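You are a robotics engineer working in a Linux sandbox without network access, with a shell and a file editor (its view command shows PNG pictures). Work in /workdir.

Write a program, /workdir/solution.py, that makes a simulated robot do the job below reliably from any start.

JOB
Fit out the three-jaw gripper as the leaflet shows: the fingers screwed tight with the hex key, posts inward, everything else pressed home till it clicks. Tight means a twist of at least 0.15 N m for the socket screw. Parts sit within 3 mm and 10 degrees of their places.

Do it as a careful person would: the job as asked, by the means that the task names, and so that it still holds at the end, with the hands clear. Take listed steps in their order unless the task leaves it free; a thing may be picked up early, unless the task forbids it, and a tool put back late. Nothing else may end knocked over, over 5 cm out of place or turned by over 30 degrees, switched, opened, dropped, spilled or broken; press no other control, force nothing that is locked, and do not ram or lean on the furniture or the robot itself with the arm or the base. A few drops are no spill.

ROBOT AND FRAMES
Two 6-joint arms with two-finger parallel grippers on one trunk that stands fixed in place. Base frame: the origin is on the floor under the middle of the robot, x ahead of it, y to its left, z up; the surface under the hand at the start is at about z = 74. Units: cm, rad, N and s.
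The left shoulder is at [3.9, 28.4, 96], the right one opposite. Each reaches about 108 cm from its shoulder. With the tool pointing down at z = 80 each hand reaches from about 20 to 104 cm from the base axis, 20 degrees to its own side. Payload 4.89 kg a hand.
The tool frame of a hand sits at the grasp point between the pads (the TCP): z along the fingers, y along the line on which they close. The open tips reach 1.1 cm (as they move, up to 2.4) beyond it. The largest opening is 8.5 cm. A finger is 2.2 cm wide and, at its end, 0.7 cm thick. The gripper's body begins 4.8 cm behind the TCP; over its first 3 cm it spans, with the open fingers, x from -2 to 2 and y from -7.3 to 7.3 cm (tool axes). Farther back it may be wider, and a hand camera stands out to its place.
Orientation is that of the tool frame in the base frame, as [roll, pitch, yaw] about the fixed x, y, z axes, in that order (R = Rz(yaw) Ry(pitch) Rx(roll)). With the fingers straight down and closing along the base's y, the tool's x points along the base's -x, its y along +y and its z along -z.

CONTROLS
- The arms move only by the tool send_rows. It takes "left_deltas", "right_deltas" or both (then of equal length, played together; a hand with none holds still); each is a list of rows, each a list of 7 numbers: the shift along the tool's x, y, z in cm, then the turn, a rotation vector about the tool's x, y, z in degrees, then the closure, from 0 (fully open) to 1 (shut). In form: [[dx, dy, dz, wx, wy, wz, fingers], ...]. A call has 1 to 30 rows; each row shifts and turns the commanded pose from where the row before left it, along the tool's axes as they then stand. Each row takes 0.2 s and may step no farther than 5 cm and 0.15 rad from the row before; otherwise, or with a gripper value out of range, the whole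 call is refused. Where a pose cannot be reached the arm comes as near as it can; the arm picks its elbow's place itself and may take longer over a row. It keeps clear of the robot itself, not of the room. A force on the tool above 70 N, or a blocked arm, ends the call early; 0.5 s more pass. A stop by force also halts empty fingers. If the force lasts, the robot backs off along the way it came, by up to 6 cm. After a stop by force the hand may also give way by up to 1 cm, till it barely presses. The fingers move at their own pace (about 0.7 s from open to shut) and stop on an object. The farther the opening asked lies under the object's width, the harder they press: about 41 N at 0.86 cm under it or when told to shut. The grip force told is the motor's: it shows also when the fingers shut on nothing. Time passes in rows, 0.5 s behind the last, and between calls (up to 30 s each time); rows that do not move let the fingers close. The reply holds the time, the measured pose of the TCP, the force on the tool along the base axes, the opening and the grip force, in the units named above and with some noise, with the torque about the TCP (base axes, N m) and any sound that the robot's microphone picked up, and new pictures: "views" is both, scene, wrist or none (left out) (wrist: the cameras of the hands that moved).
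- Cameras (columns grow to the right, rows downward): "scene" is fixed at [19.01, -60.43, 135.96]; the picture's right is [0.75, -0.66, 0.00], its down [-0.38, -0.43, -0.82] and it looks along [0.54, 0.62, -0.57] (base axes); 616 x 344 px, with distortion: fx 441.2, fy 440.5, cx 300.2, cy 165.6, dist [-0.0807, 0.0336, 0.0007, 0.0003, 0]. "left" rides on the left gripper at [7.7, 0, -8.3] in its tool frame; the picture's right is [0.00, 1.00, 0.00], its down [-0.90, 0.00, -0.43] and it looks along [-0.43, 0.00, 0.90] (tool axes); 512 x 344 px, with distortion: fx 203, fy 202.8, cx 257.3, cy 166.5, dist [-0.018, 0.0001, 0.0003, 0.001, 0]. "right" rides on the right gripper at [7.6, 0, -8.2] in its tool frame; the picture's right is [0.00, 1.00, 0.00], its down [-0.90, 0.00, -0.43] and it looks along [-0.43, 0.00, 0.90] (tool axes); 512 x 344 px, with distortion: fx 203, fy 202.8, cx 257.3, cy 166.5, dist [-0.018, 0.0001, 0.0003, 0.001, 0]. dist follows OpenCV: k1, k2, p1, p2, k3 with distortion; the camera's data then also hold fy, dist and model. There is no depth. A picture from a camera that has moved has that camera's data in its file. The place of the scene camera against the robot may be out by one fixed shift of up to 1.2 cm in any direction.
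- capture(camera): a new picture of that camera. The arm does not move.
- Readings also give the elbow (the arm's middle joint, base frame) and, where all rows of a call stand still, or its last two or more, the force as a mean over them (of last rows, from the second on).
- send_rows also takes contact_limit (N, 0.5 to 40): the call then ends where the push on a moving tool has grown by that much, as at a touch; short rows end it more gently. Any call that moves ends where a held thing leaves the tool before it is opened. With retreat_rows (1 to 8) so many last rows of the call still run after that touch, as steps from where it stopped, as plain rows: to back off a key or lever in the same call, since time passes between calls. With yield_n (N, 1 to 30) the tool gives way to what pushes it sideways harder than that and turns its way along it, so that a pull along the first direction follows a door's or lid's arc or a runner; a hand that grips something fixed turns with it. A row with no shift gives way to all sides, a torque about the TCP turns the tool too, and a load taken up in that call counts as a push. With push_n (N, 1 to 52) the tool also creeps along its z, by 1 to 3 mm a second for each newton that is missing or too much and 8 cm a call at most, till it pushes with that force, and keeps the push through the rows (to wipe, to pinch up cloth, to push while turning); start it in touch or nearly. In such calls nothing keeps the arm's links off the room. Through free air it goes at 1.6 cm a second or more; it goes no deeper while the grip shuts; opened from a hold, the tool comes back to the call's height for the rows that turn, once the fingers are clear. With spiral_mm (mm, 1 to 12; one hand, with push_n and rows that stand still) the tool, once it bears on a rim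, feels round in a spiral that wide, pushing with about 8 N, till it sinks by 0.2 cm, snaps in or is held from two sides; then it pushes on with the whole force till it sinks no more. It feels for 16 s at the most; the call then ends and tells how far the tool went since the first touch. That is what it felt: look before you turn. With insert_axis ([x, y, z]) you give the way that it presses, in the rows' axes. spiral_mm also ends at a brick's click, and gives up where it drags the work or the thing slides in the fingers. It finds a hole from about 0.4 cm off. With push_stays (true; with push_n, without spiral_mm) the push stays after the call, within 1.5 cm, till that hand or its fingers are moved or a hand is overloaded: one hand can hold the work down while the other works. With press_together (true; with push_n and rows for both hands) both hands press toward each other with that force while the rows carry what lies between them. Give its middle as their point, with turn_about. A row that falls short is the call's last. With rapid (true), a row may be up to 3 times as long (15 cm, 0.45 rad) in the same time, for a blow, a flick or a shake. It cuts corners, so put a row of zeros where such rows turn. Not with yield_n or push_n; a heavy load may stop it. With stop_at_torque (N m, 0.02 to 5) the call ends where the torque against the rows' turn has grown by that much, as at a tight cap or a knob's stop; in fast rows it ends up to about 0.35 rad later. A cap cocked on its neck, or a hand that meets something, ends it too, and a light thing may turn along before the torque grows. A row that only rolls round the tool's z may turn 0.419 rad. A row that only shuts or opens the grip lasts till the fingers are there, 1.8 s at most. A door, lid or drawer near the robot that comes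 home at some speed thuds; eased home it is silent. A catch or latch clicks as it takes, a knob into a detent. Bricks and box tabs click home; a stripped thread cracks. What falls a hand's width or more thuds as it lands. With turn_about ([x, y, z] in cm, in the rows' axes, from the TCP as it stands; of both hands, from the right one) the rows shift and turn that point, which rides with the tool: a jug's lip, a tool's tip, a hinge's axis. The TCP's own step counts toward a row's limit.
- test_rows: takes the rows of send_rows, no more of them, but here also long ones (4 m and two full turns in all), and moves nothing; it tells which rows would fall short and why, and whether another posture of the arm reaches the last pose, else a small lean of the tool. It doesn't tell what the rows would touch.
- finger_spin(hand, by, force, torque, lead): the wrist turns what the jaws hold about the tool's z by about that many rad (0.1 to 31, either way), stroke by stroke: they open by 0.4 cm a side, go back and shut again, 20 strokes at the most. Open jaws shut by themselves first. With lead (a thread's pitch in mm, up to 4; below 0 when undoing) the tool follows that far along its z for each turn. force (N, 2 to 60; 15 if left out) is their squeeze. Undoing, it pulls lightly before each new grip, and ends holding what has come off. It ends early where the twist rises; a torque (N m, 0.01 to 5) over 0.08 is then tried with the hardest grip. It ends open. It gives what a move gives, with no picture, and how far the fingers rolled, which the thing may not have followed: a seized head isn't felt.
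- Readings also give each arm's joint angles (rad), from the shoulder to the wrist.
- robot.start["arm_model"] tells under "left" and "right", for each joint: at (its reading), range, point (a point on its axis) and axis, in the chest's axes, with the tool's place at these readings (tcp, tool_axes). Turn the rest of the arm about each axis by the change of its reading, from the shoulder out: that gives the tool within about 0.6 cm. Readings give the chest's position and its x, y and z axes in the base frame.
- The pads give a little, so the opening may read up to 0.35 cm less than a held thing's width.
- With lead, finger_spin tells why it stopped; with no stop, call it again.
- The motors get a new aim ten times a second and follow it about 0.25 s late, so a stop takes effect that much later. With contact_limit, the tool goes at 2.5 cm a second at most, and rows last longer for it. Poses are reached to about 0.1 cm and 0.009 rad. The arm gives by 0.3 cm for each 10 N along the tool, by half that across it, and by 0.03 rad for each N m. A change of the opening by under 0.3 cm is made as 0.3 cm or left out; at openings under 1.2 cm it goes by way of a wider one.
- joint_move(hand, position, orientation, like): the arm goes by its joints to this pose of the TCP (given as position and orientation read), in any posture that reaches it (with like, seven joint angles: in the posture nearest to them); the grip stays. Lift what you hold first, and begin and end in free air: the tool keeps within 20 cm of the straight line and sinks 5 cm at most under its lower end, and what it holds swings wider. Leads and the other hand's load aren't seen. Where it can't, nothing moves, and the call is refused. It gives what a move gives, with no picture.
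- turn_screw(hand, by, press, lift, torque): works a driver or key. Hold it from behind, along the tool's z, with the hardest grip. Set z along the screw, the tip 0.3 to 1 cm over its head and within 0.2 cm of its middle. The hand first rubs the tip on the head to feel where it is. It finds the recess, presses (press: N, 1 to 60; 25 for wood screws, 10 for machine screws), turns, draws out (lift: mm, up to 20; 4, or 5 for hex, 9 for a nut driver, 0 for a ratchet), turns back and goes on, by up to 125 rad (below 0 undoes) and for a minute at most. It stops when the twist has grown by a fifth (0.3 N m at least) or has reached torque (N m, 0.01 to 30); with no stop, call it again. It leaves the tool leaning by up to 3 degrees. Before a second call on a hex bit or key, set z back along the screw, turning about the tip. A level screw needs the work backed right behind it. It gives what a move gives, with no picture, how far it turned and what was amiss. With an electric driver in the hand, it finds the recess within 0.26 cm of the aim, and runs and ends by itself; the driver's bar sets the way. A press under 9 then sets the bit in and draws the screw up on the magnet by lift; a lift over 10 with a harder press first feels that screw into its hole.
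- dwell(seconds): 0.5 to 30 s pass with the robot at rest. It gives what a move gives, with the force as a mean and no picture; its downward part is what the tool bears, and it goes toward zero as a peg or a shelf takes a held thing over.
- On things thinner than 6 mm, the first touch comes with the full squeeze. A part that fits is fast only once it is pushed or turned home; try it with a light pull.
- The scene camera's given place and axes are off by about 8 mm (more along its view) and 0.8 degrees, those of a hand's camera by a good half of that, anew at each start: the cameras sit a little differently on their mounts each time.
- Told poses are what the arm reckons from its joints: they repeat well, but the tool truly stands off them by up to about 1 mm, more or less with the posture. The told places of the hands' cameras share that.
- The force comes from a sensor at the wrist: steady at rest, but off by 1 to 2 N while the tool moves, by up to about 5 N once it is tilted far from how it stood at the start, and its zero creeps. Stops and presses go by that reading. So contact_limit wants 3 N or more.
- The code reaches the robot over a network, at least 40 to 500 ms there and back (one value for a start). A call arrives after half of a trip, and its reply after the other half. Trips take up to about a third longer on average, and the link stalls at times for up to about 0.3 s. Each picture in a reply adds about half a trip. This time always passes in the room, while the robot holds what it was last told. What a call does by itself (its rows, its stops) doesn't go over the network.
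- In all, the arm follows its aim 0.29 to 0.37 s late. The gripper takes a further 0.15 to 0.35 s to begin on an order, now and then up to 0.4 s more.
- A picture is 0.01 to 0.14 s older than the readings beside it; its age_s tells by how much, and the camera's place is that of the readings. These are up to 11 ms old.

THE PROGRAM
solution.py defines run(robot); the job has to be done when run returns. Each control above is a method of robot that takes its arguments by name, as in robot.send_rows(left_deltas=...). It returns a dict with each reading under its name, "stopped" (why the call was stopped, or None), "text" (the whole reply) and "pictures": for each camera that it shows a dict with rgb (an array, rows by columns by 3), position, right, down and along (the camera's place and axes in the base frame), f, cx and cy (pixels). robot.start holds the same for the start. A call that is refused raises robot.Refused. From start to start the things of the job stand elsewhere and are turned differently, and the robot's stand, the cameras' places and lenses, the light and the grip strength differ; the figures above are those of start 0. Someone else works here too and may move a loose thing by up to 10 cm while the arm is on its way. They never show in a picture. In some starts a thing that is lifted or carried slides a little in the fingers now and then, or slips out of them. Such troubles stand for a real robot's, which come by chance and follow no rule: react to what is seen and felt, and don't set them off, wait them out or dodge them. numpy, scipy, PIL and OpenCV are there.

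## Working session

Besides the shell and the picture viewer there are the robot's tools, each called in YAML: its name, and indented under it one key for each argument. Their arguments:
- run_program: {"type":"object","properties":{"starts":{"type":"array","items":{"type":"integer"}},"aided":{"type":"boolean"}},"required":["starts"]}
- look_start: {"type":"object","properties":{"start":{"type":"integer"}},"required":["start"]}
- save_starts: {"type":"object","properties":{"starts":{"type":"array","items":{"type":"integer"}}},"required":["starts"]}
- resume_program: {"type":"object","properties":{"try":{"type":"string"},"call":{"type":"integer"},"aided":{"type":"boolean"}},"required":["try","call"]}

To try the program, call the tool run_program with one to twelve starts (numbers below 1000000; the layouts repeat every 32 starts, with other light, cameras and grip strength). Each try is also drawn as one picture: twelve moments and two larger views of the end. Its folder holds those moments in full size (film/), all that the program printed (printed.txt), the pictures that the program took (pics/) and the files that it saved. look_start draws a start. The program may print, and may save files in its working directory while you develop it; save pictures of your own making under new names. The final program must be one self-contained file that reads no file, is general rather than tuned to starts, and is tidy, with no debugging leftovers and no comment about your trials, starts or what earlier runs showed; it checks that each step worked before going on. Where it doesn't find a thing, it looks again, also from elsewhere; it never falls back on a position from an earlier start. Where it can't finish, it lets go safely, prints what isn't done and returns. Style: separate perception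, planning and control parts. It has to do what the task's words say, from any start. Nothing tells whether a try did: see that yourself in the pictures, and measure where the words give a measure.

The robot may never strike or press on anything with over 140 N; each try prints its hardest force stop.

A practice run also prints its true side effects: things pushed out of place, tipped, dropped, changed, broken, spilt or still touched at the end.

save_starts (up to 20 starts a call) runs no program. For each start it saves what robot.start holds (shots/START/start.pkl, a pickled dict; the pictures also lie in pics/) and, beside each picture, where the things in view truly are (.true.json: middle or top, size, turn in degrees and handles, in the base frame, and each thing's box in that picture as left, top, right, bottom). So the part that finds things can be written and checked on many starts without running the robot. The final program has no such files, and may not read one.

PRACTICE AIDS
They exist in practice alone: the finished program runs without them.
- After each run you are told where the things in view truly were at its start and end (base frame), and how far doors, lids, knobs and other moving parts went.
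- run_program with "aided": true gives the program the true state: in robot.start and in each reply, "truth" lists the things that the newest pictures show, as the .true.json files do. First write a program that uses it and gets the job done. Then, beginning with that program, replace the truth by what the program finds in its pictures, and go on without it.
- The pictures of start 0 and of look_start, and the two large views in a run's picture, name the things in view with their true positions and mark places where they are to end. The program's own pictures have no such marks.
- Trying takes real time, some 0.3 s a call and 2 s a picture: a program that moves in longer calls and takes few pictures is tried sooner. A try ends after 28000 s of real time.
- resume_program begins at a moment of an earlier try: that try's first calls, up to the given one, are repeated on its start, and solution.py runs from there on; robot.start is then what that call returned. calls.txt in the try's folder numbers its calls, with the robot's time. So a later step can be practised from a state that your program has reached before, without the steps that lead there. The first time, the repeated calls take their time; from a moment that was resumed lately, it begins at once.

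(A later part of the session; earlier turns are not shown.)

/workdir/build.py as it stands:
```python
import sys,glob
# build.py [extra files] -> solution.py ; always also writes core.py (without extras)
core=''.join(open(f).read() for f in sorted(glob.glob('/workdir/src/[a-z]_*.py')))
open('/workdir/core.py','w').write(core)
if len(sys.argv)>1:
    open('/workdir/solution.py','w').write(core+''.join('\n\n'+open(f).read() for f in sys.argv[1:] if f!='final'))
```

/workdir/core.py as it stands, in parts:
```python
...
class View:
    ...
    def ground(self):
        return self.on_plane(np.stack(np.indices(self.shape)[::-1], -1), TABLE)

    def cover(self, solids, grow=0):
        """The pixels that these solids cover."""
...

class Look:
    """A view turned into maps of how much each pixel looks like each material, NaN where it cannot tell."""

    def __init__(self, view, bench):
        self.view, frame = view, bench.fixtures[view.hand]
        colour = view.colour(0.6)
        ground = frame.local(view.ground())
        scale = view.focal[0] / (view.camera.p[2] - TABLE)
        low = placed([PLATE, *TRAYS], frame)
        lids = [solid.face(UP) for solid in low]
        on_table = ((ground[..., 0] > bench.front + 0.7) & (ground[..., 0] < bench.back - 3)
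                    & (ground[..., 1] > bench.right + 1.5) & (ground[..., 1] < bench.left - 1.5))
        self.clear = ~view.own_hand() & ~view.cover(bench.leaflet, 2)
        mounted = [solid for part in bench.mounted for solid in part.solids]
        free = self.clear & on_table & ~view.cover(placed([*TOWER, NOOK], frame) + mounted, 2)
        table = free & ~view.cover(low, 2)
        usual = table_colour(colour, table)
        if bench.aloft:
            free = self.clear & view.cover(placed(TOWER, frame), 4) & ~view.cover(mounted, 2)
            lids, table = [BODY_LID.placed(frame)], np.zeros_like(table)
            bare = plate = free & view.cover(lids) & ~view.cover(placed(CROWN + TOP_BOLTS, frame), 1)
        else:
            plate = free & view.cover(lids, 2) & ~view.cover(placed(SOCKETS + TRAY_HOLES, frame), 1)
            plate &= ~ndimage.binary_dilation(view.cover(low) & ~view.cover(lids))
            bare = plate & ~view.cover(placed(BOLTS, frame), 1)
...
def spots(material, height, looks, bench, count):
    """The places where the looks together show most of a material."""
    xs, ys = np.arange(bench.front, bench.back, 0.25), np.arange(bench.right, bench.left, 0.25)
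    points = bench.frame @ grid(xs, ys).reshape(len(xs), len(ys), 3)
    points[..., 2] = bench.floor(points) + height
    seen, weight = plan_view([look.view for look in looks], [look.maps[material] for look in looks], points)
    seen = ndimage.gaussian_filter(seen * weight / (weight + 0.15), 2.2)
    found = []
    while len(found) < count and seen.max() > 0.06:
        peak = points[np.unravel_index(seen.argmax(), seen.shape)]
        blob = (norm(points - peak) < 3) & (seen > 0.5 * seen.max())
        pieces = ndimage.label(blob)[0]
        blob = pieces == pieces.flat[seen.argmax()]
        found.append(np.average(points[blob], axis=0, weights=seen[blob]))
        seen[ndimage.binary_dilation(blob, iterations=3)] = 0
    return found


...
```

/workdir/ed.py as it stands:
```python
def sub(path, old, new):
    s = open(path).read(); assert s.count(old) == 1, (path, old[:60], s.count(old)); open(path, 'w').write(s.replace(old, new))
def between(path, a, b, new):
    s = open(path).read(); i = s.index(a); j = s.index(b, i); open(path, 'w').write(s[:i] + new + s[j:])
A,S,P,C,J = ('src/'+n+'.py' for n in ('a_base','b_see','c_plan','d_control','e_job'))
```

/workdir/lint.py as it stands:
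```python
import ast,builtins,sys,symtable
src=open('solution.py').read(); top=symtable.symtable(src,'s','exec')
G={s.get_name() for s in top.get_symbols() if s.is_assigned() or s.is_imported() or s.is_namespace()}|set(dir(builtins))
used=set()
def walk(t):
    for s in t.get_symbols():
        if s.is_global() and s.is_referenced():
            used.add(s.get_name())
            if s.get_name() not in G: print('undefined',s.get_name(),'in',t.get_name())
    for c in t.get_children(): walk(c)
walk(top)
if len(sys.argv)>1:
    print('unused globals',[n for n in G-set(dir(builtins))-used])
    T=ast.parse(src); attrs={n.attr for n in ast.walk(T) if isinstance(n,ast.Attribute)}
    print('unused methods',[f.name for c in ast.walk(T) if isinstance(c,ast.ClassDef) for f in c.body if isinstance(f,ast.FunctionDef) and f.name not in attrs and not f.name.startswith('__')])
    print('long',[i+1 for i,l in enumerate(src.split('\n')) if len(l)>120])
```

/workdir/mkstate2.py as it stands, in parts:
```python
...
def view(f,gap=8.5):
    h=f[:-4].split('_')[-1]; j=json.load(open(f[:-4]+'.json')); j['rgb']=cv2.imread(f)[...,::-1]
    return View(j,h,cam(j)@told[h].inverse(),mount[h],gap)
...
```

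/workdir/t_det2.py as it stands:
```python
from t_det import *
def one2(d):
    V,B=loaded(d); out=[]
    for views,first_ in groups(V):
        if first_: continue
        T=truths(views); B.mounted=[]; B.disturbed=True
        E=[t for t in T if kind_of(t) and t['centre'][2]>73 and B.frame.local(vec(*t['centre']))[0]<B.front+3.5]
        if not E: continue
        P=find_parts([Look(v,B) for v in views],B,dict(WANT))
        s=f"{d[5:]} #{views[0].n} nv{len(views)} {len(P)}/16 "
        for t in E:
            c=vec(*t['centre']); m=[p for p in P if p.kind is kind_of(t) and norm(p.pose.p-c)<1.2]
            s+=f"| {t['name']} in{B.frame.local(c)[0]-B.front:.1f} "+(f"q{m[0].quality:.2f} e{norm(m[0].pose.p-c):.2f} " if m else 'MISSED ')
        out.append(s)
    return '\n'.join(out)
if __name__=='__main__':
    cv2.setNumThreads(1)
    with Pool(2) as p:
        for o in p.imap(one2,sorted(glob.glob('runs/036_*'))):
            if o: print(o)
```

```bash
cd /workdir; export OMP_NUM_THREADS=1 OPENBLAS_NUM_THREADS=1
python3 - <<'EOF'
from ed import *
sub(S,'''        on_table = ((ground[..., 0] > bench.front + 0.7) & (ground[..., 0] < bench.back - 3)
''','''        on_table = ((ground[..., 0] > bench.front - OVERHANG) & (ground[..., 0] < bench.back - 3)
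''')
sub(S,'''        table = free & ~view.cover(low, 2)
''','''        table = free & ~view.cover(low, 2) & (ground[..., 0] > bench.front + 0.7)
''')
sub(S,'''    xs, ys = np.arange(bench.front, bench.back, 0.25)''','''    xs, ys = np.arange(bench.front - OVERHANG, bench.back, 0.25)''')
sub(S,'''class Look:
''','''OVERHANG = 1.5          # how far beyond the table's front edge a part's coloured end is looked for


class Look:
''')
EOF
python3 build.py; time python3 t_det2.py
```

```text
036_start11 #25 nv12 16/16 | blue air coupling in1.2 q0.32 e0.07 
036_start11 #63 nv20 15/16 | dowel pin in0.3 MISSED 
036_start11 #88 nv20 15/16 | dowel pin in0.3 MISSED | orange finger pad in0.9 q0.59 e0.08 
036_start13 #26 nv12 16/16 | gripper finger in3.1 q0.44 e0.06 
036_start13 #81 nv20 15/16 | blue air coupling in0.7 q0.36 e0.15 
036_start2 #25 nv12 16/16 | orange finger pad in1.3 q0.50 e0.06 
036_start2 #55 nv12 16/16 | orange finger pad in0.8 q0.48 e0.12 
036_start2 #87 nv12 16/16 | blue air coupling in1.0 q0.38 e0.09 
036_start22 #44 nv12 16/16 | orange finger pad in2.5 q0.57 e0.11 
036_start27 #32 nv20 16/16 | brass pusher in2.4 q0.51 e0.04 
036_start27 #69 nv20 16/16 | dowel pin in1.6 q0.40 e0.06 
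036_start27 #105 nv20 16/16 | orange finger pad in0.9 q0.59 e0.07 
036_start28 #52 nv20 15/16 | socket screw in1.7 q0.44 e0.15 
036_start28 #117 nv20 14/16 | gripper finger in1.7 MISSED 
036_start29 #31 nv20 16/16 | orange finger pad in1.3 q0.55 e0.06 
036_start29 #77 nv20 16/16 | blue air coupling in1.3 q0.49 e0.08 
036_start4 #26 nv12 16/16 | orange finger pad in1.8 q0.51 e0.06 
036_start4 #57 nv12 16/16 | gripper finger in3.0 q0.37 e0.14 
036_start4 #89 nv12 16/16 | socket screw in1.9 q0.43 e0.13 
036_start7 #33 nv20 15/16 | dowel pin in0.2 MISSED 
036_start7 #59 nv20 15/16 | dowel pin in0.2 MISSED | socket screw in1.5 q0.43 e0.09 
036_start7 #93 nv20 14/16 | dowel pin in0.2 MISSED 
036_start9 #25 nv12 16/16 | orange finger pad in0.9 q0.49 e0.10 
036_start9 #72 nv12 16/16 | orange finger pad in1.5 q0.49 e0.07 
real	5m30.430s
user	10m35.557s
sys	0m1.577s
```

```bash
cd /workdir; export OMP_NUM_THREADS=1 OPENBLAS_NUM_THREADS=1
time python3 t_det.py first '029_*' '036_*'; python3 build.py final; python3 lint.py x; rm -rf src_v6; cp -r src src_v6
```

```text
029_start76 #1 11s 16/16 key58 blu38 red46 pad62 pus62 pad60 pad60 fin60 fin56 fin52 pin42 pin41 pin33 scr45 scr40 scr33
029_start81 #1 11s 16/16 key55 blu33 red48 pus61 pad61 pad60 pad55 fin58 fin56 fin42 pin41 pin37 pin35 scr42 scr40 scr35
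029_start82 #1 10s 16/16 key54 blu28 red51 pus63 pad61 pad56 pad55 fin55 fin54 fin49 pin42 pin39 pin34 scr47 scr44 scr39
029_start83 #1 11s 16/16 key48 blu31 red42 pad63 pad62 pad62 pus57 fin57 fin51 fin48 pin39 pin37 pin34 scr48 scr40 scr38
      pin (90, 0) [-4.2 20.4  0.8] q0.39 [ 0.01 -0.    0.3 ] tilt 94 true 90
029_start86 #1 10s 16/16 key50 blu41 red45 pus62 pad62 pad58 pad58 fin56 fin50 fin41 pin36 pin35 pin33 scr45 scr45 scr44
029_start87 #1 10s 16/16 key53 blu34 red43 pad62 pad62 pad62 pus60 fin58 fin57 fin57 pin44 pin44 pin39 scr35 scr34 scr33
029_start88 #1 11s 16/16 key43 blu31 red44 pad63 pad62 pad61 pus56 fin59 fin56 fin55 pin44 pin42 pin32 scr41 scr41 scr40
      key (0, 0) [ -6.1 -26.1   5.5] q0.43 [ 0.39 -0.23  0.  ] tilt 0 true 0
029_start89 #1 10s 16/16 key54 blu33 red44 pad58 pus57 pad57 pad56 fin60 fin58 fin57 pin43 pin42 pin41 scr45 scr37 scr37
029_start90 #1 11s 16/16 key59 blu46 red46 pad60 pad58 pus55 pad49 fin61 fin47 fin27 pin50 pin47 pin42 scr42 scr39 scr31
      YAW 86 true -95.0
      finger (0, 0) [10.2  3.2  2.3] q0.27 [-0.06 -1.42  0.  ] tilt 0 true 0
      MISSED gripper finger [10.3  4.6  2.3] tilt 0
029_start92 #1 11s 16/16 key59 blu37 red41 pad61 pad60 pad59 pus58 fin58 fin56 fin56 pin45 pin44 pin43 scr42 scr40 scr37
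029_start94 #1 11s 16/16 key55 blu31 red49 pad63 pus62 pad58 pad58 fin57 fin55 fin50 pin44 pin40 pin36 scr48 scr43 scr42
029_start95 #1 12s 16/16 key55 blu40 red44 pad63 pad62 pad61 pus53 fin57 fin56 fin55 pin45 pin44 pin38 scr45 scr38 scr28
036_start11 #1 12s 16/16 key50 blu29 red42 pad63 pad63 pad61 pus60 fin58 fin52 fin51 pin43 pin38 pin33 scr47 scr46 scr46
      pin (90, 0) [ 8.6 16.6  0.8] q0.43 [-0.04 -0.01  0.3 ] tilt 90 true 90
036_start13 #1 11s 16/16 key55 blu39 red49 pad62 pad59 pad58 pus58 fin57 fin54 fin48 pin36 pin35 pin32 scr48 scr47 scr47
036_start2 #1 12s 16/16 key53 blu32 red41 pad62 pad60 pad59 pus56 fin60 fin54 fin51 pin42 pin39 pin32 scr46 scr42 scr42
      blue coupling (90, 0) [ 1.7 32.3  1. ] q0.32 [-0.19 -0.21  0.25] tilt 88 true 90
036_start22 #1 11s 16/16 key51 blu41 red46 pad62 pad61 pus60 pad58 fin58 fin55 fin52 pin39 pin39 pin36 scr44 scr42 scr42
036_start27 #1 14s 16/16 key53 blu36 red43 pad63 pad63 pad62 pus52 fin59 fin52 fin48 pin45 pin35 pin14 scr39 scr34 scr31
036_start28 #1 11s 16/16 key57 blu37 red41 pad62 pad61 pus60 pad59 fin57 fin54 fin52 pin40 pin40 pin39 scr43 scr41 scr35
036_start29 #1 14s 16/16 key54 blu42 red47 pad61 pad60 pad59 pus54 fin60 fin56 fin53 pin52 pin48 pin47 scr43 scr39 scr19
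      screw (90, 0) [2.5 7.1 1.4] q0.19 [ 0.2  -0.4   0.07] tilt 83 true 81
036_start4 #1 11s 16/16 key49 blu32 red39 pus61 pad57 pad56 pad53 fin50 fin48 fin34 pin40 pin36 pin35 scr37 scr37 scr35
      pin (90, 0) [7.2 6.3 1.4] q0.36 [ 0.17 -0.01  0.07] tilt 67 true 90
036_start7 #1 13s 16/16 key52 blu33 red40 pad62 pus61 pad61 pad60 fin58 fin55 fin51 pin41 pin29 pin20 scr50 scr45 scr41
036_start9 #1 11s 16/16 key56 blu34 red43 pad63 pad60 pus58 pad57 fin57 fin52 fin49 pin40 pin33 pin33 scr42 scr42 scr29
unused globals ['run']
unused methods []
long []
real	2m11.442s
user	4m15.917s
sys	0m2.228s
```

run_program:
  starts: [142,143,144,145,146,147,148,149,150,151,152,153]
  aided: false

```text
start 142: the program ran to its end; ended at 1560 s after 619 calls; force stops 0; side effects: none; picture: runs/037_start142/film.png
truly, at the start (base frame, cm): gripper finger middle [54.2, -30.5, 76.3], turned 79.0 degrees; gripper finger middle [48.2, -28.1, 76.3], turned -101.0 degrees; gripper finger middle [52.2, -17.9, 76.3], turned -162.0 degrees; brass pusher middle [59.9, -16.6, 75.2], turned 35.0 degrees; blue air coupling middle [66.5, 3.3, 74.8], turned 54.0 degrees; red air coupling middle [48.4, 9.3, 74.8], turned -34.0 degrees; dowel pin middle [67.2, 14.7, 74.5], turned -104.0 degrees; dowel pin middle [41.2, 3.8, 74.5], turned -21.0 degrees; dowel pin middle [64.4, 8.2, 74.5], turned -152.0 degrees; socket screw middle [46.6, 28.6, 74.5], turned -179.0 degrees; socket screw middle [68.9, -1.3, 74.5], turned 109.0 degrees; socket screw middle [40.1, -20.0, 74.5], turned -140.0 degrees; orange finger pad middle [68.3, -13.9, 74.9], turned 95.0 degrees; orange finger pad middle [52.7, -22.8, 74.9], turned 63.0 degrees; orange finger pad middle [76.4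, -28.0, 74.9], turned -153.0 degrees; coupling holder middle [48.0, 20.8, 74.6], turned -90.0 degrees
truly, at the end (base frame, cm): gripper finger middle [55.3, -6.9, 83.7], turned -120.0 degrees; gripper finger middle [62.0, -3.0, 83.7], turned 0.0 degrees; gripper finger middle [55.3, 0.9, 83.7], turned 120.0 degrees; brass pusher middle [57.5, -3.0, 81.9], turned -121.0 degrees; blue air coupling middle [49.6, -0.6, 78.6], turned 75.0 degrees; red air coupling middle [49.6, -5.4, 78.6], turned 121.0 degrees; socket screw middle [54.5, 2.3, 81.9], turned 168.0 degrees; socket screw middle [54.5, -8.3, 81.9], turned 137.0 degrees; socket screw middle [63.6, -3.0, 81.9], turned -105.0 degrees; orange finger pad middle [60.4, -3.0, 85.6], turned 107.0 degrees; orange finger pad middle [56.1, -5.6, 85.6], turned -163.0 degrees; tee-handle hex key middle [52.1, -42.9, 79.5], turned 18.0 degrees; key holder middle [52.1, -42.9, 76.2], turned -73.0 degrees; coupling holder middle [48.0, 20.8, 74.6], turned -90.0 degrees; screw holder middle [59.0, 18.5, 74.8], turned -90.0 degrees
The gripper is fitted out.

start 143: the program ran to its end; ended at 1832 s after 672 calls; force stops 0; side effects: none; picture: runs/037_start143/film.png
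truly, at the start (base frame, cm): gripper finger middle [49.5, -14.1, 76.3], turned -26.0 degrees; gripper finger middle [42.5, -16.5, 76.3], turned 54.0 degrees; gripper finger middle [49.6, -27.6, 76.3], turned 3.0 degrees; brass pusher middle [32.8, 4.7, 75.2], turned -97.0 degrees; blue air coupling middle [46.3, 37.0, 74.8], turned 49.0 degrees; red air coupling middle [36.7, 33.5, 74.8], turned 156.0 degrees; dowel pin middle [31.1, 31.7, 74.5], turned -70.0 degrees; dowel pin middle [63.3, -2.5, 74.5], turned -79.0 degrees; dowel pin middle [58.6, 38.4, 74.5], turned 0.0 degrees; socket screw middle [43.1, 15.0, 74.5], turned 145.0 degrees; socket screw middle [54.9, 9.4, 75.3], turned -34.0 degrees; socket screw middle [63.0, 12.5, 74.5], turned 90.0 degrees; orange finger pad middle [59.7, -10.1, 74.9], turned 115.0 degrees; orange finger pad middle [46.8, 14.7, 74.9], turned -7.0 degrees; orange finger pad middle [49.3, -20.5, 74.9], turned -131.0 degrees; tee-handle hex key middle [58.9, -30.0, 79.5], turned -25.0 degrees
truly, at the end (base frame, cm): gripper finger middle [57.1, 2.0, 83.7], turned 0.0 degrees; gripper finger middle [50.3, 5.9, 83.7], turned 119.0 degrees; gripper finger middle [50.3, -1.9, 83.7], turned -120.0 degrees; brass pusher middle [52.5, 2.0, 81.9], turned 121.0 degrees; blue air coupling middle [44.6, 4.4, 78.6], turned 78.0 degrees; red air coupling middle [44.6, -0.4, 78.6], turned 117.0 degrees; socket screw middle [58.6, 2.0, 81.9], turned 103.0 degrees; socket screw middle [49.5, 7.3, 81.9], turned -165.0 degrees; socket screw middle [49.5, -3.3, 81.9], turned 120.0 degrees; orange finger pad middle [51.1, 4.5, 85.6], turned 141.0 degrees; orange finger pad middle [55.5, 2.1, 85.6], turned 1.0 degrees; orange finger pad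 middle [51.1, -0.5, 85.6], turned -117.0 degrees; tee-handle hex key middle [58.6, -29.7, 79.5], turned 154.0 degrees; coupling holder middle [43.0, 25.8, 74.6], turned -90.0 degrees; screw holder middle [54.0, 23.5, 74.8], turned -90.0 degrees; key holder middle [58.7, -29.8, 76.2], turned -115.0 degrees
Trouble: the fingers did not close on the red coupling
Trouble: a move was stopped (stopped in row 7 (right hand): the held thing left the tool; the commanded pose is now the measured one)
Trouble: a move was stopped (stopped in row 15 (right hand): the held thing left the tool; the commanded pose is now the measured one)
The gripper is fitted out.

start 144: the program ran to its end; ended at 1497 s after 586 calls; force stops 0; side effects: none; picture: runs/037_start144/film.png
truly, at the start (base frame, cm): gripper finger middle [32.1, -27.0, 76.3], turned 100.0 degrees; gripper finger middle [47.4, -14.7, 76.3], turned -87.0 degrees; gripper finger middle [54.2, -17.2, 76.3], turned -39.0 degrees; brass pusher middle [44.1, 17.9, 75.2], turned 142.0 degrees; blue air coupling middle [30.2, 2.3, 74.8], turned -85.0 degrees; red air coupling middle [46.6, 27.8, 74.8], turned 61.0 degrees; dowel pin middle [36.6, 27.9, 74.5], turned 51.0 degrees; dowel pin middle [37.0, 20.8, 74.5], turned 138.0 degrees; dowel pin middle [34.1, 15.0, 74.5], turned -13.0 degrees; socket screw middle [59.8, 37.1, 74.5], turned 142.0 degrees; socket screw middle [53.8, -11.3, 74.5], turned 6.0 degrees; socket screw middle [60.2, -0.5, 75.0], turned -37.0 degrees; orange finger pad middle [36.7, -5.3, 74.9], turned -61.0 degrees; orange finger pad middle [41.4, -12.6, 74.9], turned 137.0 degrees; orange finger pad middle [38.1, -26.1, 74.9], turned -120.0 degrees; stores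 carton middle [84.2, 49.0, 78.9], turned -88.0 degrees
truly, at the end (base frame, cm): gripper finger middle [50.3, -1.9, 83.7], turned -120.0 degrees; gripper finger middle [50.3, 5.9, 83.7], turned 120.0 degrees; gripper finger middle [57.0, 2.0, 83.7], turned 0.0 degrees; brass pusher middle [52.5, 2.0, 81.9], turned 105.0 degrees; blue air coupling middle [44.6, 4.4, 78.6], turned 90.0 degrees; red air coupling middle [44.6, -0.4, 78.6], turned 117.0 degrees; socket screw middle [49.5, -3.3, 81.9], turned 136.0 degrees; socket screw middle [49.5, 7.3, 81.9], turned -43.0 degrees; socket screw middle [58.6, 2.0, 81.9], turned -74.0 degrees; orange finger pad middle [55.4, 2.0, 85.6], turned -59.0 degrees; orange finger pad middle [51.1, 4.5, 85.6], turned 140.0 degrees; orange finger pad middle [51.0, -0.5, 85.6], turned -107.0 degrees; tee-handle hex key middle [51.1, -30.7, 79.5], turned 26.0 degrees; coupling holder middle [42.7, 25.8, 74.6], turned -87.0 degrees; screw holder middle [54.0, 23.5, 74.8], turned -90.0 degrees; key holder middle [51.0, -30.9, 76.2], turned -64.0 degrees
Trouble: the fingers did not close on the screw
The gripper is fitted out.

start 145: the program ran to its end; ended at 1400 s after 535 calls; force stops 0; side effects: none; picture: runs/037_start145/film.png
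truly, at the start (base frame, cm): gripper finger middle [70.8, -12.6, 76.3], turned -56.0 degrees; gripper finger middle [48.6, -14.7, 76.3], turned -77.0 degrees; gripper finger middle [49.2, -0.6, 76.3], turned -138.0 degrees; brass pusher middle [76.5, 4.4, 75.2], turned -156.0 degrees; blue air coupling middle [82.2, 29.1, 74.8], turned -47.0 degrees; red air coupling middle [63.6, 12.2, 74.8], turned 10.0 degrees; dowel pin middle [57.8, 14.8, 74.5], turned 6.0 degrees; dowel pin middle [51.5, 19.1, 74.5], turned 153.0 degrees; dowel pin middle [76.2, -13.6, 74.5], turned 33.0 degrees; socket screw middle [76.4, 34.1, 74.5], turned 20.0 degrees; socket screw middle [78.5, -1.5, 74.5], turned -55.0 degrees; socket screw middle [61.5, -10.9, 74.5], turned -26.0 degrees; orange finger pad middle [68.5, -28.5, 74.9], turned 71.0 degrees; orange finger pad middle [52.2, 6.6, 74.9], turned -105.0 degrees; orange finger pad middle [70.7, -22.6, 74.9], turned 50.0 degrees; tee-handle hex key middle [67.0, -34.9, 79.5], turned 18.0 degrees
truly, at the end (base frame, cm): gripper finger middle [65.3, 5.9, 83.7], turned 119.0 degrees; gripper finger middle [65.3, -1.9, 83.7], turned -120.0 degrees; gripper finger middle [72.0, 2.0, 83.7], turned 0.0 degrees; brass pusher middle [67.5, 2.0, 81.9], turned 105.0 degrees; blue air coupling middle [59.6, 4.4, 78.6], turned 86.0 degrees; red air coupling middle [59.6, -0.4, 78.6], turned 125.0 degrees; socket screw middle [64.5, 7.3, 81.9], turned 165.0 degrees; socket screw middle [64.5, -3.3, 81.9], turned -70.0 degrees; socket screw middle [73.6, 2.0, 81.9], turned -103.0 degrees; orange finger pad middle [66.1, 4.5, 85.6], turned -176.0 degrees; orange finger pad middle [66.1, -0.5, 85.6], turned -96.0 degrees; orange finger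 pad middle [70.4, 2.0, 85.6], turned 61.0 degrees; tee-handle hex key middle [66.9, -34.8, 79.5], turned 18.0 degrees; coupling holder middle [58.0, 25.8, 74.6], turned -90.0 degrees; key holder middle [67.0, -34.9, 76.2], turned -72.0 degrees; screw holder middle [69.0, 23.5, 74.8], turned -90.0 degrees
Trouble: the fingers did not close on the blue coupling
The gripper is fitted out.

start 146: the program ran to its end; ended at 2306 s after 844 calls; force stops 0; side effects: none; picture: runs/037_start146/film.png
truly, at the start (base frame, cm): gripper finger middle [79.9, -0.9, 76.3], turned 24.0 degrees; gripper finger middle [84.8, -18.2, 76.3], turned -47.0 degrees; gripper finger middle [72.2, -2.1, 76.3], turned 161.0 degrees; brass pusher middle [86.9, 11.2, 75.2], turned -32.0 degrees; blue air coupling middle [90.6, 38.9, 74.8], turned -152.0 degrees; red air coupling middle [68.4, 50.2, 74.8], turned 49.0 degrees; dowel pin middle [61.5, 3.0, 74.5], turned 68.0 degrees; dowel pin middle [86.0, 24.2, 74.5], turned 98.0 degrees; dowel pin middle [70.8, 23.0, 74.5], turned -54.0 degrees; socket screw middle [84.7, 18.0, 75.1], turned 77.0 degrees; socket screw middle [88.7, 17.4, 74.5], turned 158.0 degrees; socket screw middle [57.5, 28.4, 74.5], turned -154.0 degrees; orange finger pad middle [57.7, -15.2, 74.9], turned 108.0 degrees; orange finger pad middle [63.6, 9.1, 74.9], turned -180.0 degrees; orange finger pad middle [71.9, -9.8, 74.9], turned -28.0 degrees; tee-handle hex key middle [62.6, -22.2, 79.5], turned -4.0 degrees
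truly, at the end (base frame, cm): gripper finger middle [81.9, 12.0, 83.7], turned 0.0 degrees; gripper finger middle [75.3, 8.1, 83.7], turned -120.0 degrees; gripper finger middle [75.2, 15.9, 83.7], turned 119.0 degrees; brass pusher middle [77.5, 12.0, 81.9], turned -93.0 degrees; blue air coupling middle [69.6, 14.4, 78.6], turned 89.0 degrees; red air coupling middle [69.6, 9.6, 78.6], turned 99.0 degrees; dowel pin middle [75.2, 15.9, 81.4], turned 180.0 degrees; socket screw middle [83.6, 12.0, 81.9], turned -155.0 degrees; socket screw middle [74.5, 17.3, 81.9], turned -134.0 degrees; socket screw middle [74.5, 6.7, 81.9], turned 122.0 degrees; orange finger pad middle [76.0, 14.5, 85.6], turned 123.0 degrees; orange finger pad middle [76.1, 9.5, 85.6], turned -50.0 degrees; orange finger pad middle [80.3, 12.0, 85.6], turned -4.0 degrees; coupling holder middle [68.0, 35.8, 74.6], turned -90.0 degrees; tee-handle hex key middle [62.6, -22.3, 79.5], turned -3.0 degrees; key holder middle [62.6, -22.2, 76.2], turned -94.0 degrees
Trouble: the fingers did not close on the blue coupling
Trouble: the pusher slid down in the fingers
Trouble: a move was stopped (stopped in row 6 (left hand): the held thing left the tool; the commanded pose is now the measured one)
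Trouble: a move was stopped (stopped in row 2 (left hand): the held thing left the tool; the commanded pose is now the measured one)
Trouble: a move was stopped (stopped in row 10 (right hand): the held thing left the tool; the commanded pose is now the measured one)
Trouble: a move was stopped (stopped in row 7 (left hand): the held thing left the tool; the commanded pose is now the measured one)
The gripper is fitted out.

start 147: the program ran to its end; ended at 1417 s after 572 calls; force stops 0; side effects: none; picture: runs/037_start147/film.png
truly, at the start (base frame, cm): gripper finger middle [34.1, -21.2, 76.3], turned 41.0 degrees; gripper finger middle [56.9, -18.4, 76.3], turned 82.0 degrees; gripper finger middle [50.9, -31.3, 76.3], turned -64.0 degrees; brass pusher middle [38.7, -11.5, 75.2], turned 94.0 degrees; blue air coupling middle [37.8, 11.5, 74.8], turned 13.0 degrees; red air coupling middle [54.5, 5.8, 75.1], turned 137.0 degrees; dowel pin middle [33.4, 24.7, 74.5], turned 61.0 degrees; dowel pin middle [38.7, 5.6, 74.5], turned -19.0 degrees; dowel pin middle [48.3, 17.4, 74.5], turned 135.0 degrees; socket screw middle [49.9, 29.8, 74.5], turned 74.0 degrees; socket screw middle [46.1, 8.5, 74.5], turned -162.0 degrees; socket screw middle [64.0, 25.5, 74.5], turned -74.0 degrees; orange finger pad middle [30.2, -9.7, 74.9], turned 83.0 degrees; orange finger pad middle [60.6, 5.4, 74.9], turned -73.0 degrees; orange finger pad middle [45.9, -17.3, 74.9], turned 152.0 degrees; screw holder middle [54.0, 18.5, 74.8], turned -90.0 degrees
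truly, at the end (base frame, cm): gripper finger middle [50.3, -6.9, 83.7], turned -120.0 degrees; gripper finger middle [57.0, -3.1, 83.7], turned 0.0 degrees; gripper finger middle [50.2, 0.9, 83.7], turned 120.0 degrees; brass pusher middle [52.5, -3.0, 81.9], turned -119.0 degrees; blue air coupling middle [44.6, -0.6, 78.6], turned 76.0 degrees; red air coupling middle [44.6, -5.4, 78.6], turned 118.0 degrees; dowel pin middle [57.0, -3.0, 81.4], turned 32.0 degrees; socket screw middle [49.5, 2.3, 81.9], turned -161.0 degrees; socket screw middle [49.5, -8.3, 81.9], turned 136.0 degrees; socket screw middle [58.6, -3.0, 81.9], turned 76.0 degrees; orange finger pad middle [55.5, -3.1, 85.6], turned 80.0 degrees; orange finger pad middle [51.0, -0.4, 85.6], turned 25.0 degrees; orange finger pad middle [51.1, -5.5, 85.6], turned 143.0 degrees; tee-handle hex key middle [43.1, -26.5, 79.5], turned 35.0 degrees; coupling holder middle [43.0, 20.8, 74.6], turned -90.0 degrees; screw holder middle [54.0, 18.5, 74.8], turned -90.0 degrees
The gripper is fitted out.

start 148: the program ran to its end; ended at 1408 s after 557 calls; force stops 0; side effects: none; picture: runs/037_start148/film.png
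truly, at the start (base frame, cm): gripper finger middle [37.1, -1.4, 76.3], turned -101.0 degrees; gripper finger middle [54.0, -25.7, 76.3], turned 171.0 degrees; gripper finger middle [60.8, -10.8, 76.3], turned 103.0 degrees; brass pusher middle [45.5, -13.0, 75.2], turned 14.0 degrees; blue air coupling middle [45.5, 17.9, 74.8], turned -170.0 degrees; red air coupling middle [58.4, 34.1, 74.8], turned 95.0 degrees; dowel pin middle [53.8, -6.6, 75.0], turned -127.0 degrees; dowel pin middle [52.4, 34.4, 74.5], turned -118.0 degrees; dowel pin middle [32.1, 15.8, 74.5], turned 51.0 degrees; socket screw middle [37.2, 30.3, 74.5], turned -96.0 degrees; socket screw middle [35.7, 11.0, 74.5], turned 64.0 degrees; socket screw middle [61.9, -0.4, 74.5], turned -1.0 degrees; orange finger pad middle [46.4, -20.2, 74.9], turned 58.0 degrees; orange finger pad middle [40.9, -11.9, 74.9], turned 148.0 degrees; orange finger pad middle [35.6, -12.0, 74.9], turned 163.0 degrees; tee-handle hex key middle [50.5, -38.2, 79.5], turned -26.0 degrees
truly, at the end (base frame, cm): gripper finger middle [50.3, -1.9, 83.7], turned -119.0 degrees; gripper finger middle [50.3, 5.9, 83.7], turned 120.0 degrees; gripper finger middle [57.0, 2.0, 83.7], turned 0.0 degrees; brass pusher middle [52.5, 2.0, 81.9], turned -120.0 degrees; blue air coupling middle [44.6, 4.4, 78.6], turned 78.0 degrees; red air coupling middle [44.6, -0.4, 78.6], turned 117.0 degrees; socket screw middle [49.5, -3.3, 81.9], turned 110.0 degrees; socket screw middle [49.4, 7.3, 81.9], turned -175.0 degrees; socket screw middle [58.6, 2.0, 81.9], turned 137.0 degrees; orange finger pad middle [55.4, 2.0, 85.6], turned 75.0 degrees; orange finger pad middle [51.1, 4.5, 85.6], turned 157.0 degrees; orange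 finger pad middle [51.0, -0.5, 85.6], turned 158.0 degrees; tee-handle hex key middle [50.6, -38.3, 79.5], turned -26.0 degrees; key holder middle [50.5, -38.2, 76.2], turned -116.0 degrees; coupling holder middle [43.0, 25.8, 74.6], turned -90.0 degrees; screw holder middle [54.0, 23.5, 74.8], turned -90.0 degrees
The gripper is fitted out.

start 149: the program ran to its end; ended at 1690 s after 613 calls; force stops 1, the hardest at 70 N; side effects: none; picture: runs/037_start149/film.png
truly, at the start (base frame, cm): gripper finger middle [32.1, -18.0, 76.3], turned -75.0 degrees; gripper finger middle [51.9, -13.8, 76.3], turned 85.0 degrees; gripper finger middle [35.9, -3.9, 76.3], turned -82.0 degrees; brass pusher middle [41.8, -12.7, 75.2], turned -16.0 degrees; blue air coupling middle [31.1, -1.2, 74.8], turned 48.0 degrees; red air coupling middle [55.2, 36.1, 74.8], turned -86.0 degrees; dowel pin middle [48.0, 11.7, 74.5], turned 89.0 degrees; dowel pin middle [47.9, -8.6, 74.5], turned -113.0 degrees; dowel pin middle [59.7, 13.8, 74.5], turned -55.0 degrees; socket screw middle [36.2, 11.6, 74.5], turned -158.0 degrees; socket screw middle [50.7, 40.7, 74.5], turned -40.0 degrees; socket screw middle [53.8, -6.3, 75.0], turned -126.0 degrees; orange finger pad middle [60.9, -22.1, 74.9], turned 10.0 degrees; orange finger pad middle [59.7, -10.9, 74.9], turned 127.0 degrees; orange finger pad middle [35.7, -12.5, 74.9], turned 109.0 degrees; tee-handle hex key middle [50.4, -34.9, 79.5], turned 18.0 degrees
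truly, at the end (base frame, cm): gripper finger middle [50.3, 5.8, 83.7], turned 119.0 degrees; blue air coupling middle [44.6, 4.4, 78.6], turned -124.0 degrees; socket screw middle [49.5, -3.3, 81.9], turned 126.0 degrees; tee-handle hex key middle [50.4, -34.9, 79.5], turned 18.0 degrees; key holder middle [50.4, -34.9, 76.2], turned -72.0 degrees; coupling holder middle [43.0, 25.8, 74.6], turned -90.0 degrees; screw holder middle [54.0, 23.5, 74.8], turned -90.0 degrees; stores carton middle [83.9, 32.8, 77.9], turned -87.0 degrees; stores carton middle [83.5, -46.3, 77.8], turned -91.0 degrees; stores carton middle [84.2, 49.0, 78.9], turned -88.0 degrees; gripper leaflet middle [74.0, 2.4, 87.3], turned -90.0 degrees
The gripper is fitted out.

start 150: the program ran to its end; ended at 1334 s after 529 calls; force stops 0; side effects: none; picture: runs/037_start150/film.png
truly, at the start (base frame, cm): gripper finger middle [44.5, -15.3, 76.3], turned 65.0 degrees; gripper finger middle [27.5, -2.5, 76.3], turned -159.0 degrees; gripper finger middle [44.1, -31.3, 76.3], turned 87.0 degrees; brass pusher middle [56.6, 6.8, 75.2], turned 7.0 degrees; blue air coupling middle [39.8, 13.9, 74.8], turned -176.0 degrees; red air coupling middle [37.3, 35.0, 74.8], turned -29.0 degrees; dowel pin middle [34.5, 14.4, 74.5], turned 88.0 degrees; dowel pin middle [31.0, 28.9, 74.5], turned 179.0 degrees; dowel pin middle [57.1, 0.7, 74.5], turned 146.0 degrees; socket screw middle [26.0, 10.4, 74.5], turned 127.0 degrees; socket screw middle [57.1, 18.1, 74.5], turned 9.0 degrees; socket screw middle [31.3, 8.0, 74.5], turned 61.0 degrees; orange finger pad middle [50.7, -23.0, 74.9], turned 168.0 degrees; orange finger pad middle [31.4, -14.9, 74.9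], turned 32.0 degrees; orange finger pad middle [53.0, -18.1, 74.9], turned 148.0 degrees; stores carton middle [78.9, 32.8, 77.9], turned -87.0 degrees
truly, at the end (base frame, cm): gripper finger middle [45.3, 5.9, 83.7], turned 120.0 degrees; gripper finger middle [52.0, 2.0, 83.7], turned 0.0 degrees; gripper finger middle [45.2, -2.0, 83.7], turned -119.0 degrees; brass pusher middle [47.5, 2.0, 81.9], turned 122.0 degrees; blue air coupling middle [39.6, 4.4, 78.6], turned 76.0 degrees; red air coupling middle [39.6, -0.4, 78.6], turned 124.0 degrees; socket screw middle [53.6, 2.0, 81.9], turned 103.0 degrees; socket screw middle [44.5, -3.3, 81.9], turned 125.0 degrees; socket screw middle [44.5, 7.3, 81.9], turned -164.0 degrees; orange finger pad middle [50.4, 2.0, 85.6], turned -176.0 degrees; orange finger pad middle [46.0, -0.6, 85.6], turned 41.0 degrees; orange finger pad middle [46.1, 4.5, 85.6], turned 175.0 degrees; tee-handle hex key middle [34.8, -34.9, 79.5], turned 17.0 degrees; screw holder middle [49.0, 23.5, 74.8], turned -90.0 degrees; key holder middle [34.9, -34.9, 76.2], turned -74.0 degrees; coupling holder middle [38.0, 25.8, 74.6], turned -90.0 degrees
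Trouble: the fingers did not close on the pin
The gripper is fitted out.

start 151: the program ran to its end; ended at 1580 s after 589 calls; force stops 0; side effects: none; picture: runs/037_start151/film.png
truly, at the start (base frame, cm): gripper finger middle [72.0, -36.0, 76.3], turned -69.0 degrees; gripper finger middle [71.4, -24.7, 76.3], turned -141.0 degrees; gripper finger middle [51.2, -20.7, 76.3], turned 134.0 degrees; brass pusher middle [66.7, 17.1, 75.2], turned -178.0 degrees; blue air coupling middle [37.4, 13.4, 74.8], turned 21.0 degrees; red air coupling middle [51.4, 34.7, 74.8], turned -134.0 degrees; dowel pin middle [55.9, 34.0, 74.5], turned 121.0 degrees; dowel pin middle [66.6, 11.1, 74.5], turned -75.0 degrees; dowel pin middle [42.8, 4.6, 74.5], turned 100.0 degrees; socket screw middle [68.4, 27.2, 74.5], turned 174.0 degrees; socket screw middle [62.1, 36.1, 74.5], turned 154.0 degrees; socket screw middle [35.0, 26.9, 74.5], turned -109.0 degrees; orange finger pad middle [48.4, 16.4, 74.9], turned -143.0 degrees; orange finger pad middle [58.6, -16.0, 74.9], turned -82.0 degrees; orange finger pad middle [63.4, -9.8, 74.9], turned -163.0 degrees; tee-handle hex key middle [56.7, -29.8, 79.5], turned 17.0 degrees
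truly, at the end (base frame, cm): gripper finger middle [62.0, 2.0, 83.7], turned 0.0 degrees; gripper finger middle [55.3, -1.9, 83.7], turned -120.0 degrees; blue air coupling middle [49.6, 4.4, 78.6], turned 77.0 degrees; red air coupling middle [49.6, -0.4, 78.6], turned 119.0 degrees; dowel pin middle [55.3, -1.9, 81.3], turned 121.0 degrees; socket screw middle [63.6, 2.0, 81.9], turned 68.0 degrees; socket screw middle [54.5, -3.3, 81.9], turned 124.0 degrees; orange finger pad middle [56.1, -0.5, 85.6], turned -161.0 degrees; orange finger pad middle [56.1, 4.5, 85.6], turned -60.0 degrees; orange finger pad middle [60.4, 2.0, 85.6], turned -151.0 degrees; tee-handle hex key middle [56.6, -29.8, 79.5], turned 17.0 degrees; coupling holder middle [48.0, 25.8, 74.6], turned -90.0 degrees; screw holder middle [59.0, 23.5, 74.8], turned -90.0 degrees; key holder middle [56.7, -29.8, 76.2], turned -73.0 degrees
The gripper is fitted out.

start 152: the program ran to its end; ended at 2003 s after 747 calls; force stops 0; side effects: none; picture: runs/037_start152/film.png
truly, at the start (base frame, cm): gripper finger middle [79.9, -16.0, 76.3], turned -127.0 degrees; gripper finger middle [62.0, -17.9, 76.3], turned -66.0 degrees; gripper finger middle [55.7, -12.7, 76.3], turned 57.0 degrees; brass pusher middle [62.0, 35.8, 75.2], turned 90.0 degrees; blue air coupling middle [52.6, -4.8, 74.8], turned 22.0 degrees; red air coupling middle [81.3, 14.0, 74.8], turned -102.0 degrees; dowel pin middle [83.1, 5.0, 74.5], turned -128.0 degrees; dowel pin middle [66.7, 8.8, 74.5], turned -4.0 degrees; dowel pin middle [51.2, 7.8, 74.5], turned 50.0 degrees; socket screw middle [76.1, 32.4, 74.5], turned 157.0 degrees; socket screw middle [77.9, 28.7, 74.5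], turned 70.0 degrees; socket screw middle [50.2, 16.1, 74.5], turned -91.0 degrees; orange finger pad middle [68.3, -14.0, 74.9], turned 157.0 degrees; orange finger pad middle [57.4, 1.9, 74.9], turned -153.0 degrees; orange finger pad middle [58.4, -5.7, 74.9], turned -100.0 degrees; tee-handle hex key middle [66.1, -28.9, 79.5], turned -31.0 degrees
truly, at the end (base frame, cm): gripper finger middle [76.9, -3.0, 83.7], turned 0.0 degrees; gripper finger middle [70.2, 0.9, 83.7], turned 121.0 degrees; gripper finger middle [70.3, -6.9, 83.7], turned -120.0 degrees; brass pusher middle [72.5, -3.0, 81.9], turned 104.0 degrees; blue air coupling middle [64.6, -0.6, 78.6], turned -119.0 degrees; red air coupling middle [64.6, -5.4, 78.6], turned 112.0 degrees; socket screw middle [69.5, 2.3, 81.9], turned 18.0 degrees; socket screw middle [69.5, -8.3, 81.9], turned 127.0 degrees; socket screw middle [78.6, -3.0, 81.9], turned -79.0 degrees; orange finger pad middle [71.1, -0.5, 85.6], turned 130.0 degrees; orange finger pad middle [75.3, -3.0, 85.6], turned -146.0 degrees; orange finger pad middle [71.1, -5.5, 85.6], turned -91.0 degrees; tee-handle hex key middle [66.0, -28.9, 79.5], turned -30.0 degrees; coupling holder middle [63.0, 20.8, 74.6], turned -90.0 degrees; key holder middle [66.1, -28.9, 76.2], turned -121.0 degrees; screw holder middle [74.0, 18.5, 74.8], turned -90.0 degrees
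Trouble: the fingers did not close on the pin
Trouble: a move was stopped (stopped in row 19 (right hand): the held thing left the tool; the commanded pose is now the measured one)
Trouble: a move was stopped (stopped in row 5 (right hand): the held thing left the tool; the commanded pose is now the measured one)
Trouble: the screw slipped from the fingers
The gripper is fitted out.

start 153: the program ran to its end; ended at 1402 s after 557 calls; force stops 0; side effects: none; picture: runs/037_start153/film.png
truly, at the start (base frame, cm): gripper finger middle [36.9, 6.0, 76.3], turned 141.0 degrees; gripper finger middle [61.6, -21.0, 76.3], turned -91.0 degrees; gripper finger middle [61.4, -27.5, 76.3], turned -24.0 degrees; brass pusher middle [36.2, 32.9, 75.2], turned -72.0 degrees; blue air coupling middle [32.0, 16.1, 74.8], turned -37.0 degrees; red air coupling middle [53.0, 29.3, 74.8], turned 109.0 degrees; dowel pin middle [62.1, 32.8, 74.5], turned 172.0 degrees; dowel pin middle [63.0, 3.5, 74.5], turned 70.0 degrees; dowel pin middle [62.4, 8.4, 74.5], turned 139.0 degrees; socket screw middle [69.2, 22.7, 74.5], turned 43.0 degrees; socket screw middle [51.8, 7.4, 74.5], turned -58.0 degrees; socket screw middle [53.6, 34.8, 74.5], turned -10.0 degrees; orange finger pad middle [31.5, -29.1, 74.9], turned -103.0 degrees; orange finger pad middle [54.1, -41.5, 74.9], turned -48.0 degrees; orange finger pad middle [39.1, -27.9, 74.9], turned 35.0 degrees; tee-handle hex key middle [49.0, -25.4, 79.5], turned -3.0 degrees
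truly, at the end (base frame, cm): gripper finger middle [50.3, -6.9, 83.7], turned -119.0 degrees; gripper finger middle [50.2, 0.9, 83.7], turned 120.0 degrees; gripper finger middle [57.0, -3.0, 83.7], turned 0.0 degrees; brass pusher middle [52.5, -3.0, 81.9], turned 117.0 degrees; blue air coupling middle [44.6, -0.6, 78.6], turned 74.0 degrees; red air coupling middle [44.6, -5.4, 78.6], turned 120.0 degrees; dowel pin middle [57.0, -3.0, 81.3], turned 124.0 degrees; socket screw middle [49.5, -8.3, 81.9], turned 135.0 degrees; socket screw middle [58.6, -3.0, 81.9], turned -133.0 degrees; orange finger pad middle [51.1, -5.5, 85.6], turned -64.0 degrees; orange finger pad middle [55.4, -3.0, 85.6], turned -16.0 degrees; orange finger pad middle [51.0, -0.5, 85.6], turned 48.0 degrees; tee-handle hex key middle [49.0, -25.4, 79.5], turned -3.0 degrees; coupling holder middle [43.0, 20.8, 74.6], turned -90.0 degrees; screw holder middle [54.0, 18.5, 74.8], turned -90.0 degrees; key holder middle [49.0, -25.4, 76.2], turned -93.0 degrees
The gripper is fitted out.
```

View /workdir/runs/037_start149/film.png

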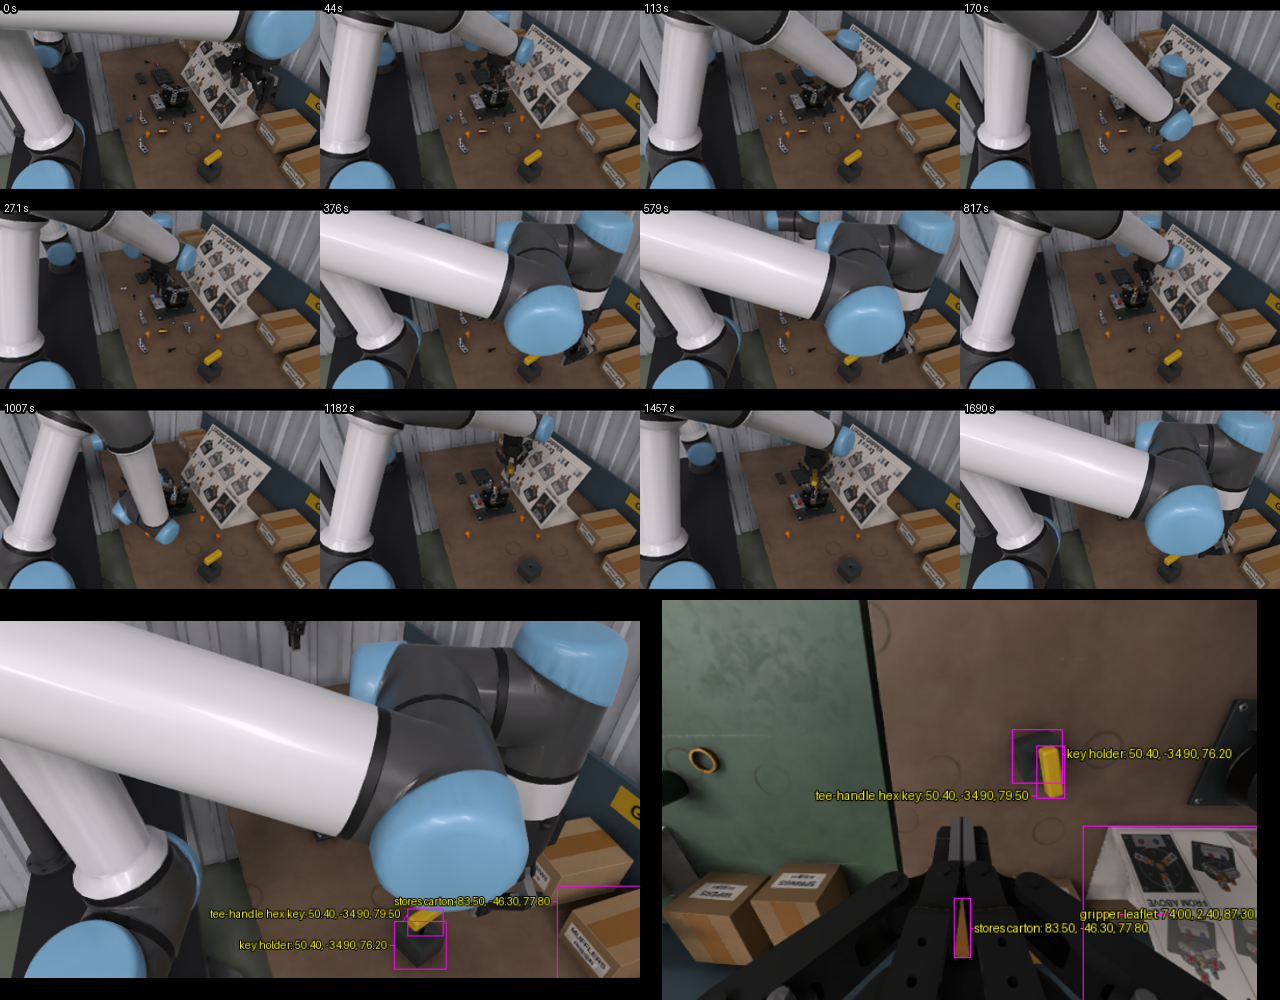

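```bash
cd /workdir; cat runs/037_start149/printed.txt; ls runs/037_start149 runs/037_start149/film; grep -n -i "force" runs/037_start149/calls.txt | head -10; tail -12 runs/037_start149/calls.txt | cut -c1-260
```

```text
The gripper is fitted out.
runs/037_start149:
calls.txt
film
film.png
pics
printed.txt
solution.py

runs/037_start149/film:
00_0s.png
01_44s.png
02_113s.png
03_170s.png
04_271s.png
05_376s.png
06_579s.png
07_817s.png
08_1007s.png
09_1182s.png
10_1457s.png
11_1690s.png
602 1668.4 s send_rows
603 1670.0 s send_rows
604 1671.5 s send_rows
605 1672.9 s send_rows
606 1674.5 s send_rows
607 1678.0 s send_rows
608 1679.8 s send_rows
609 1681.5 s send_rows
610 1683.3 s send_rows
611 1685.0 s send_rows
612 1686.6 s send_rows
613 1690.2 s send_rows
```

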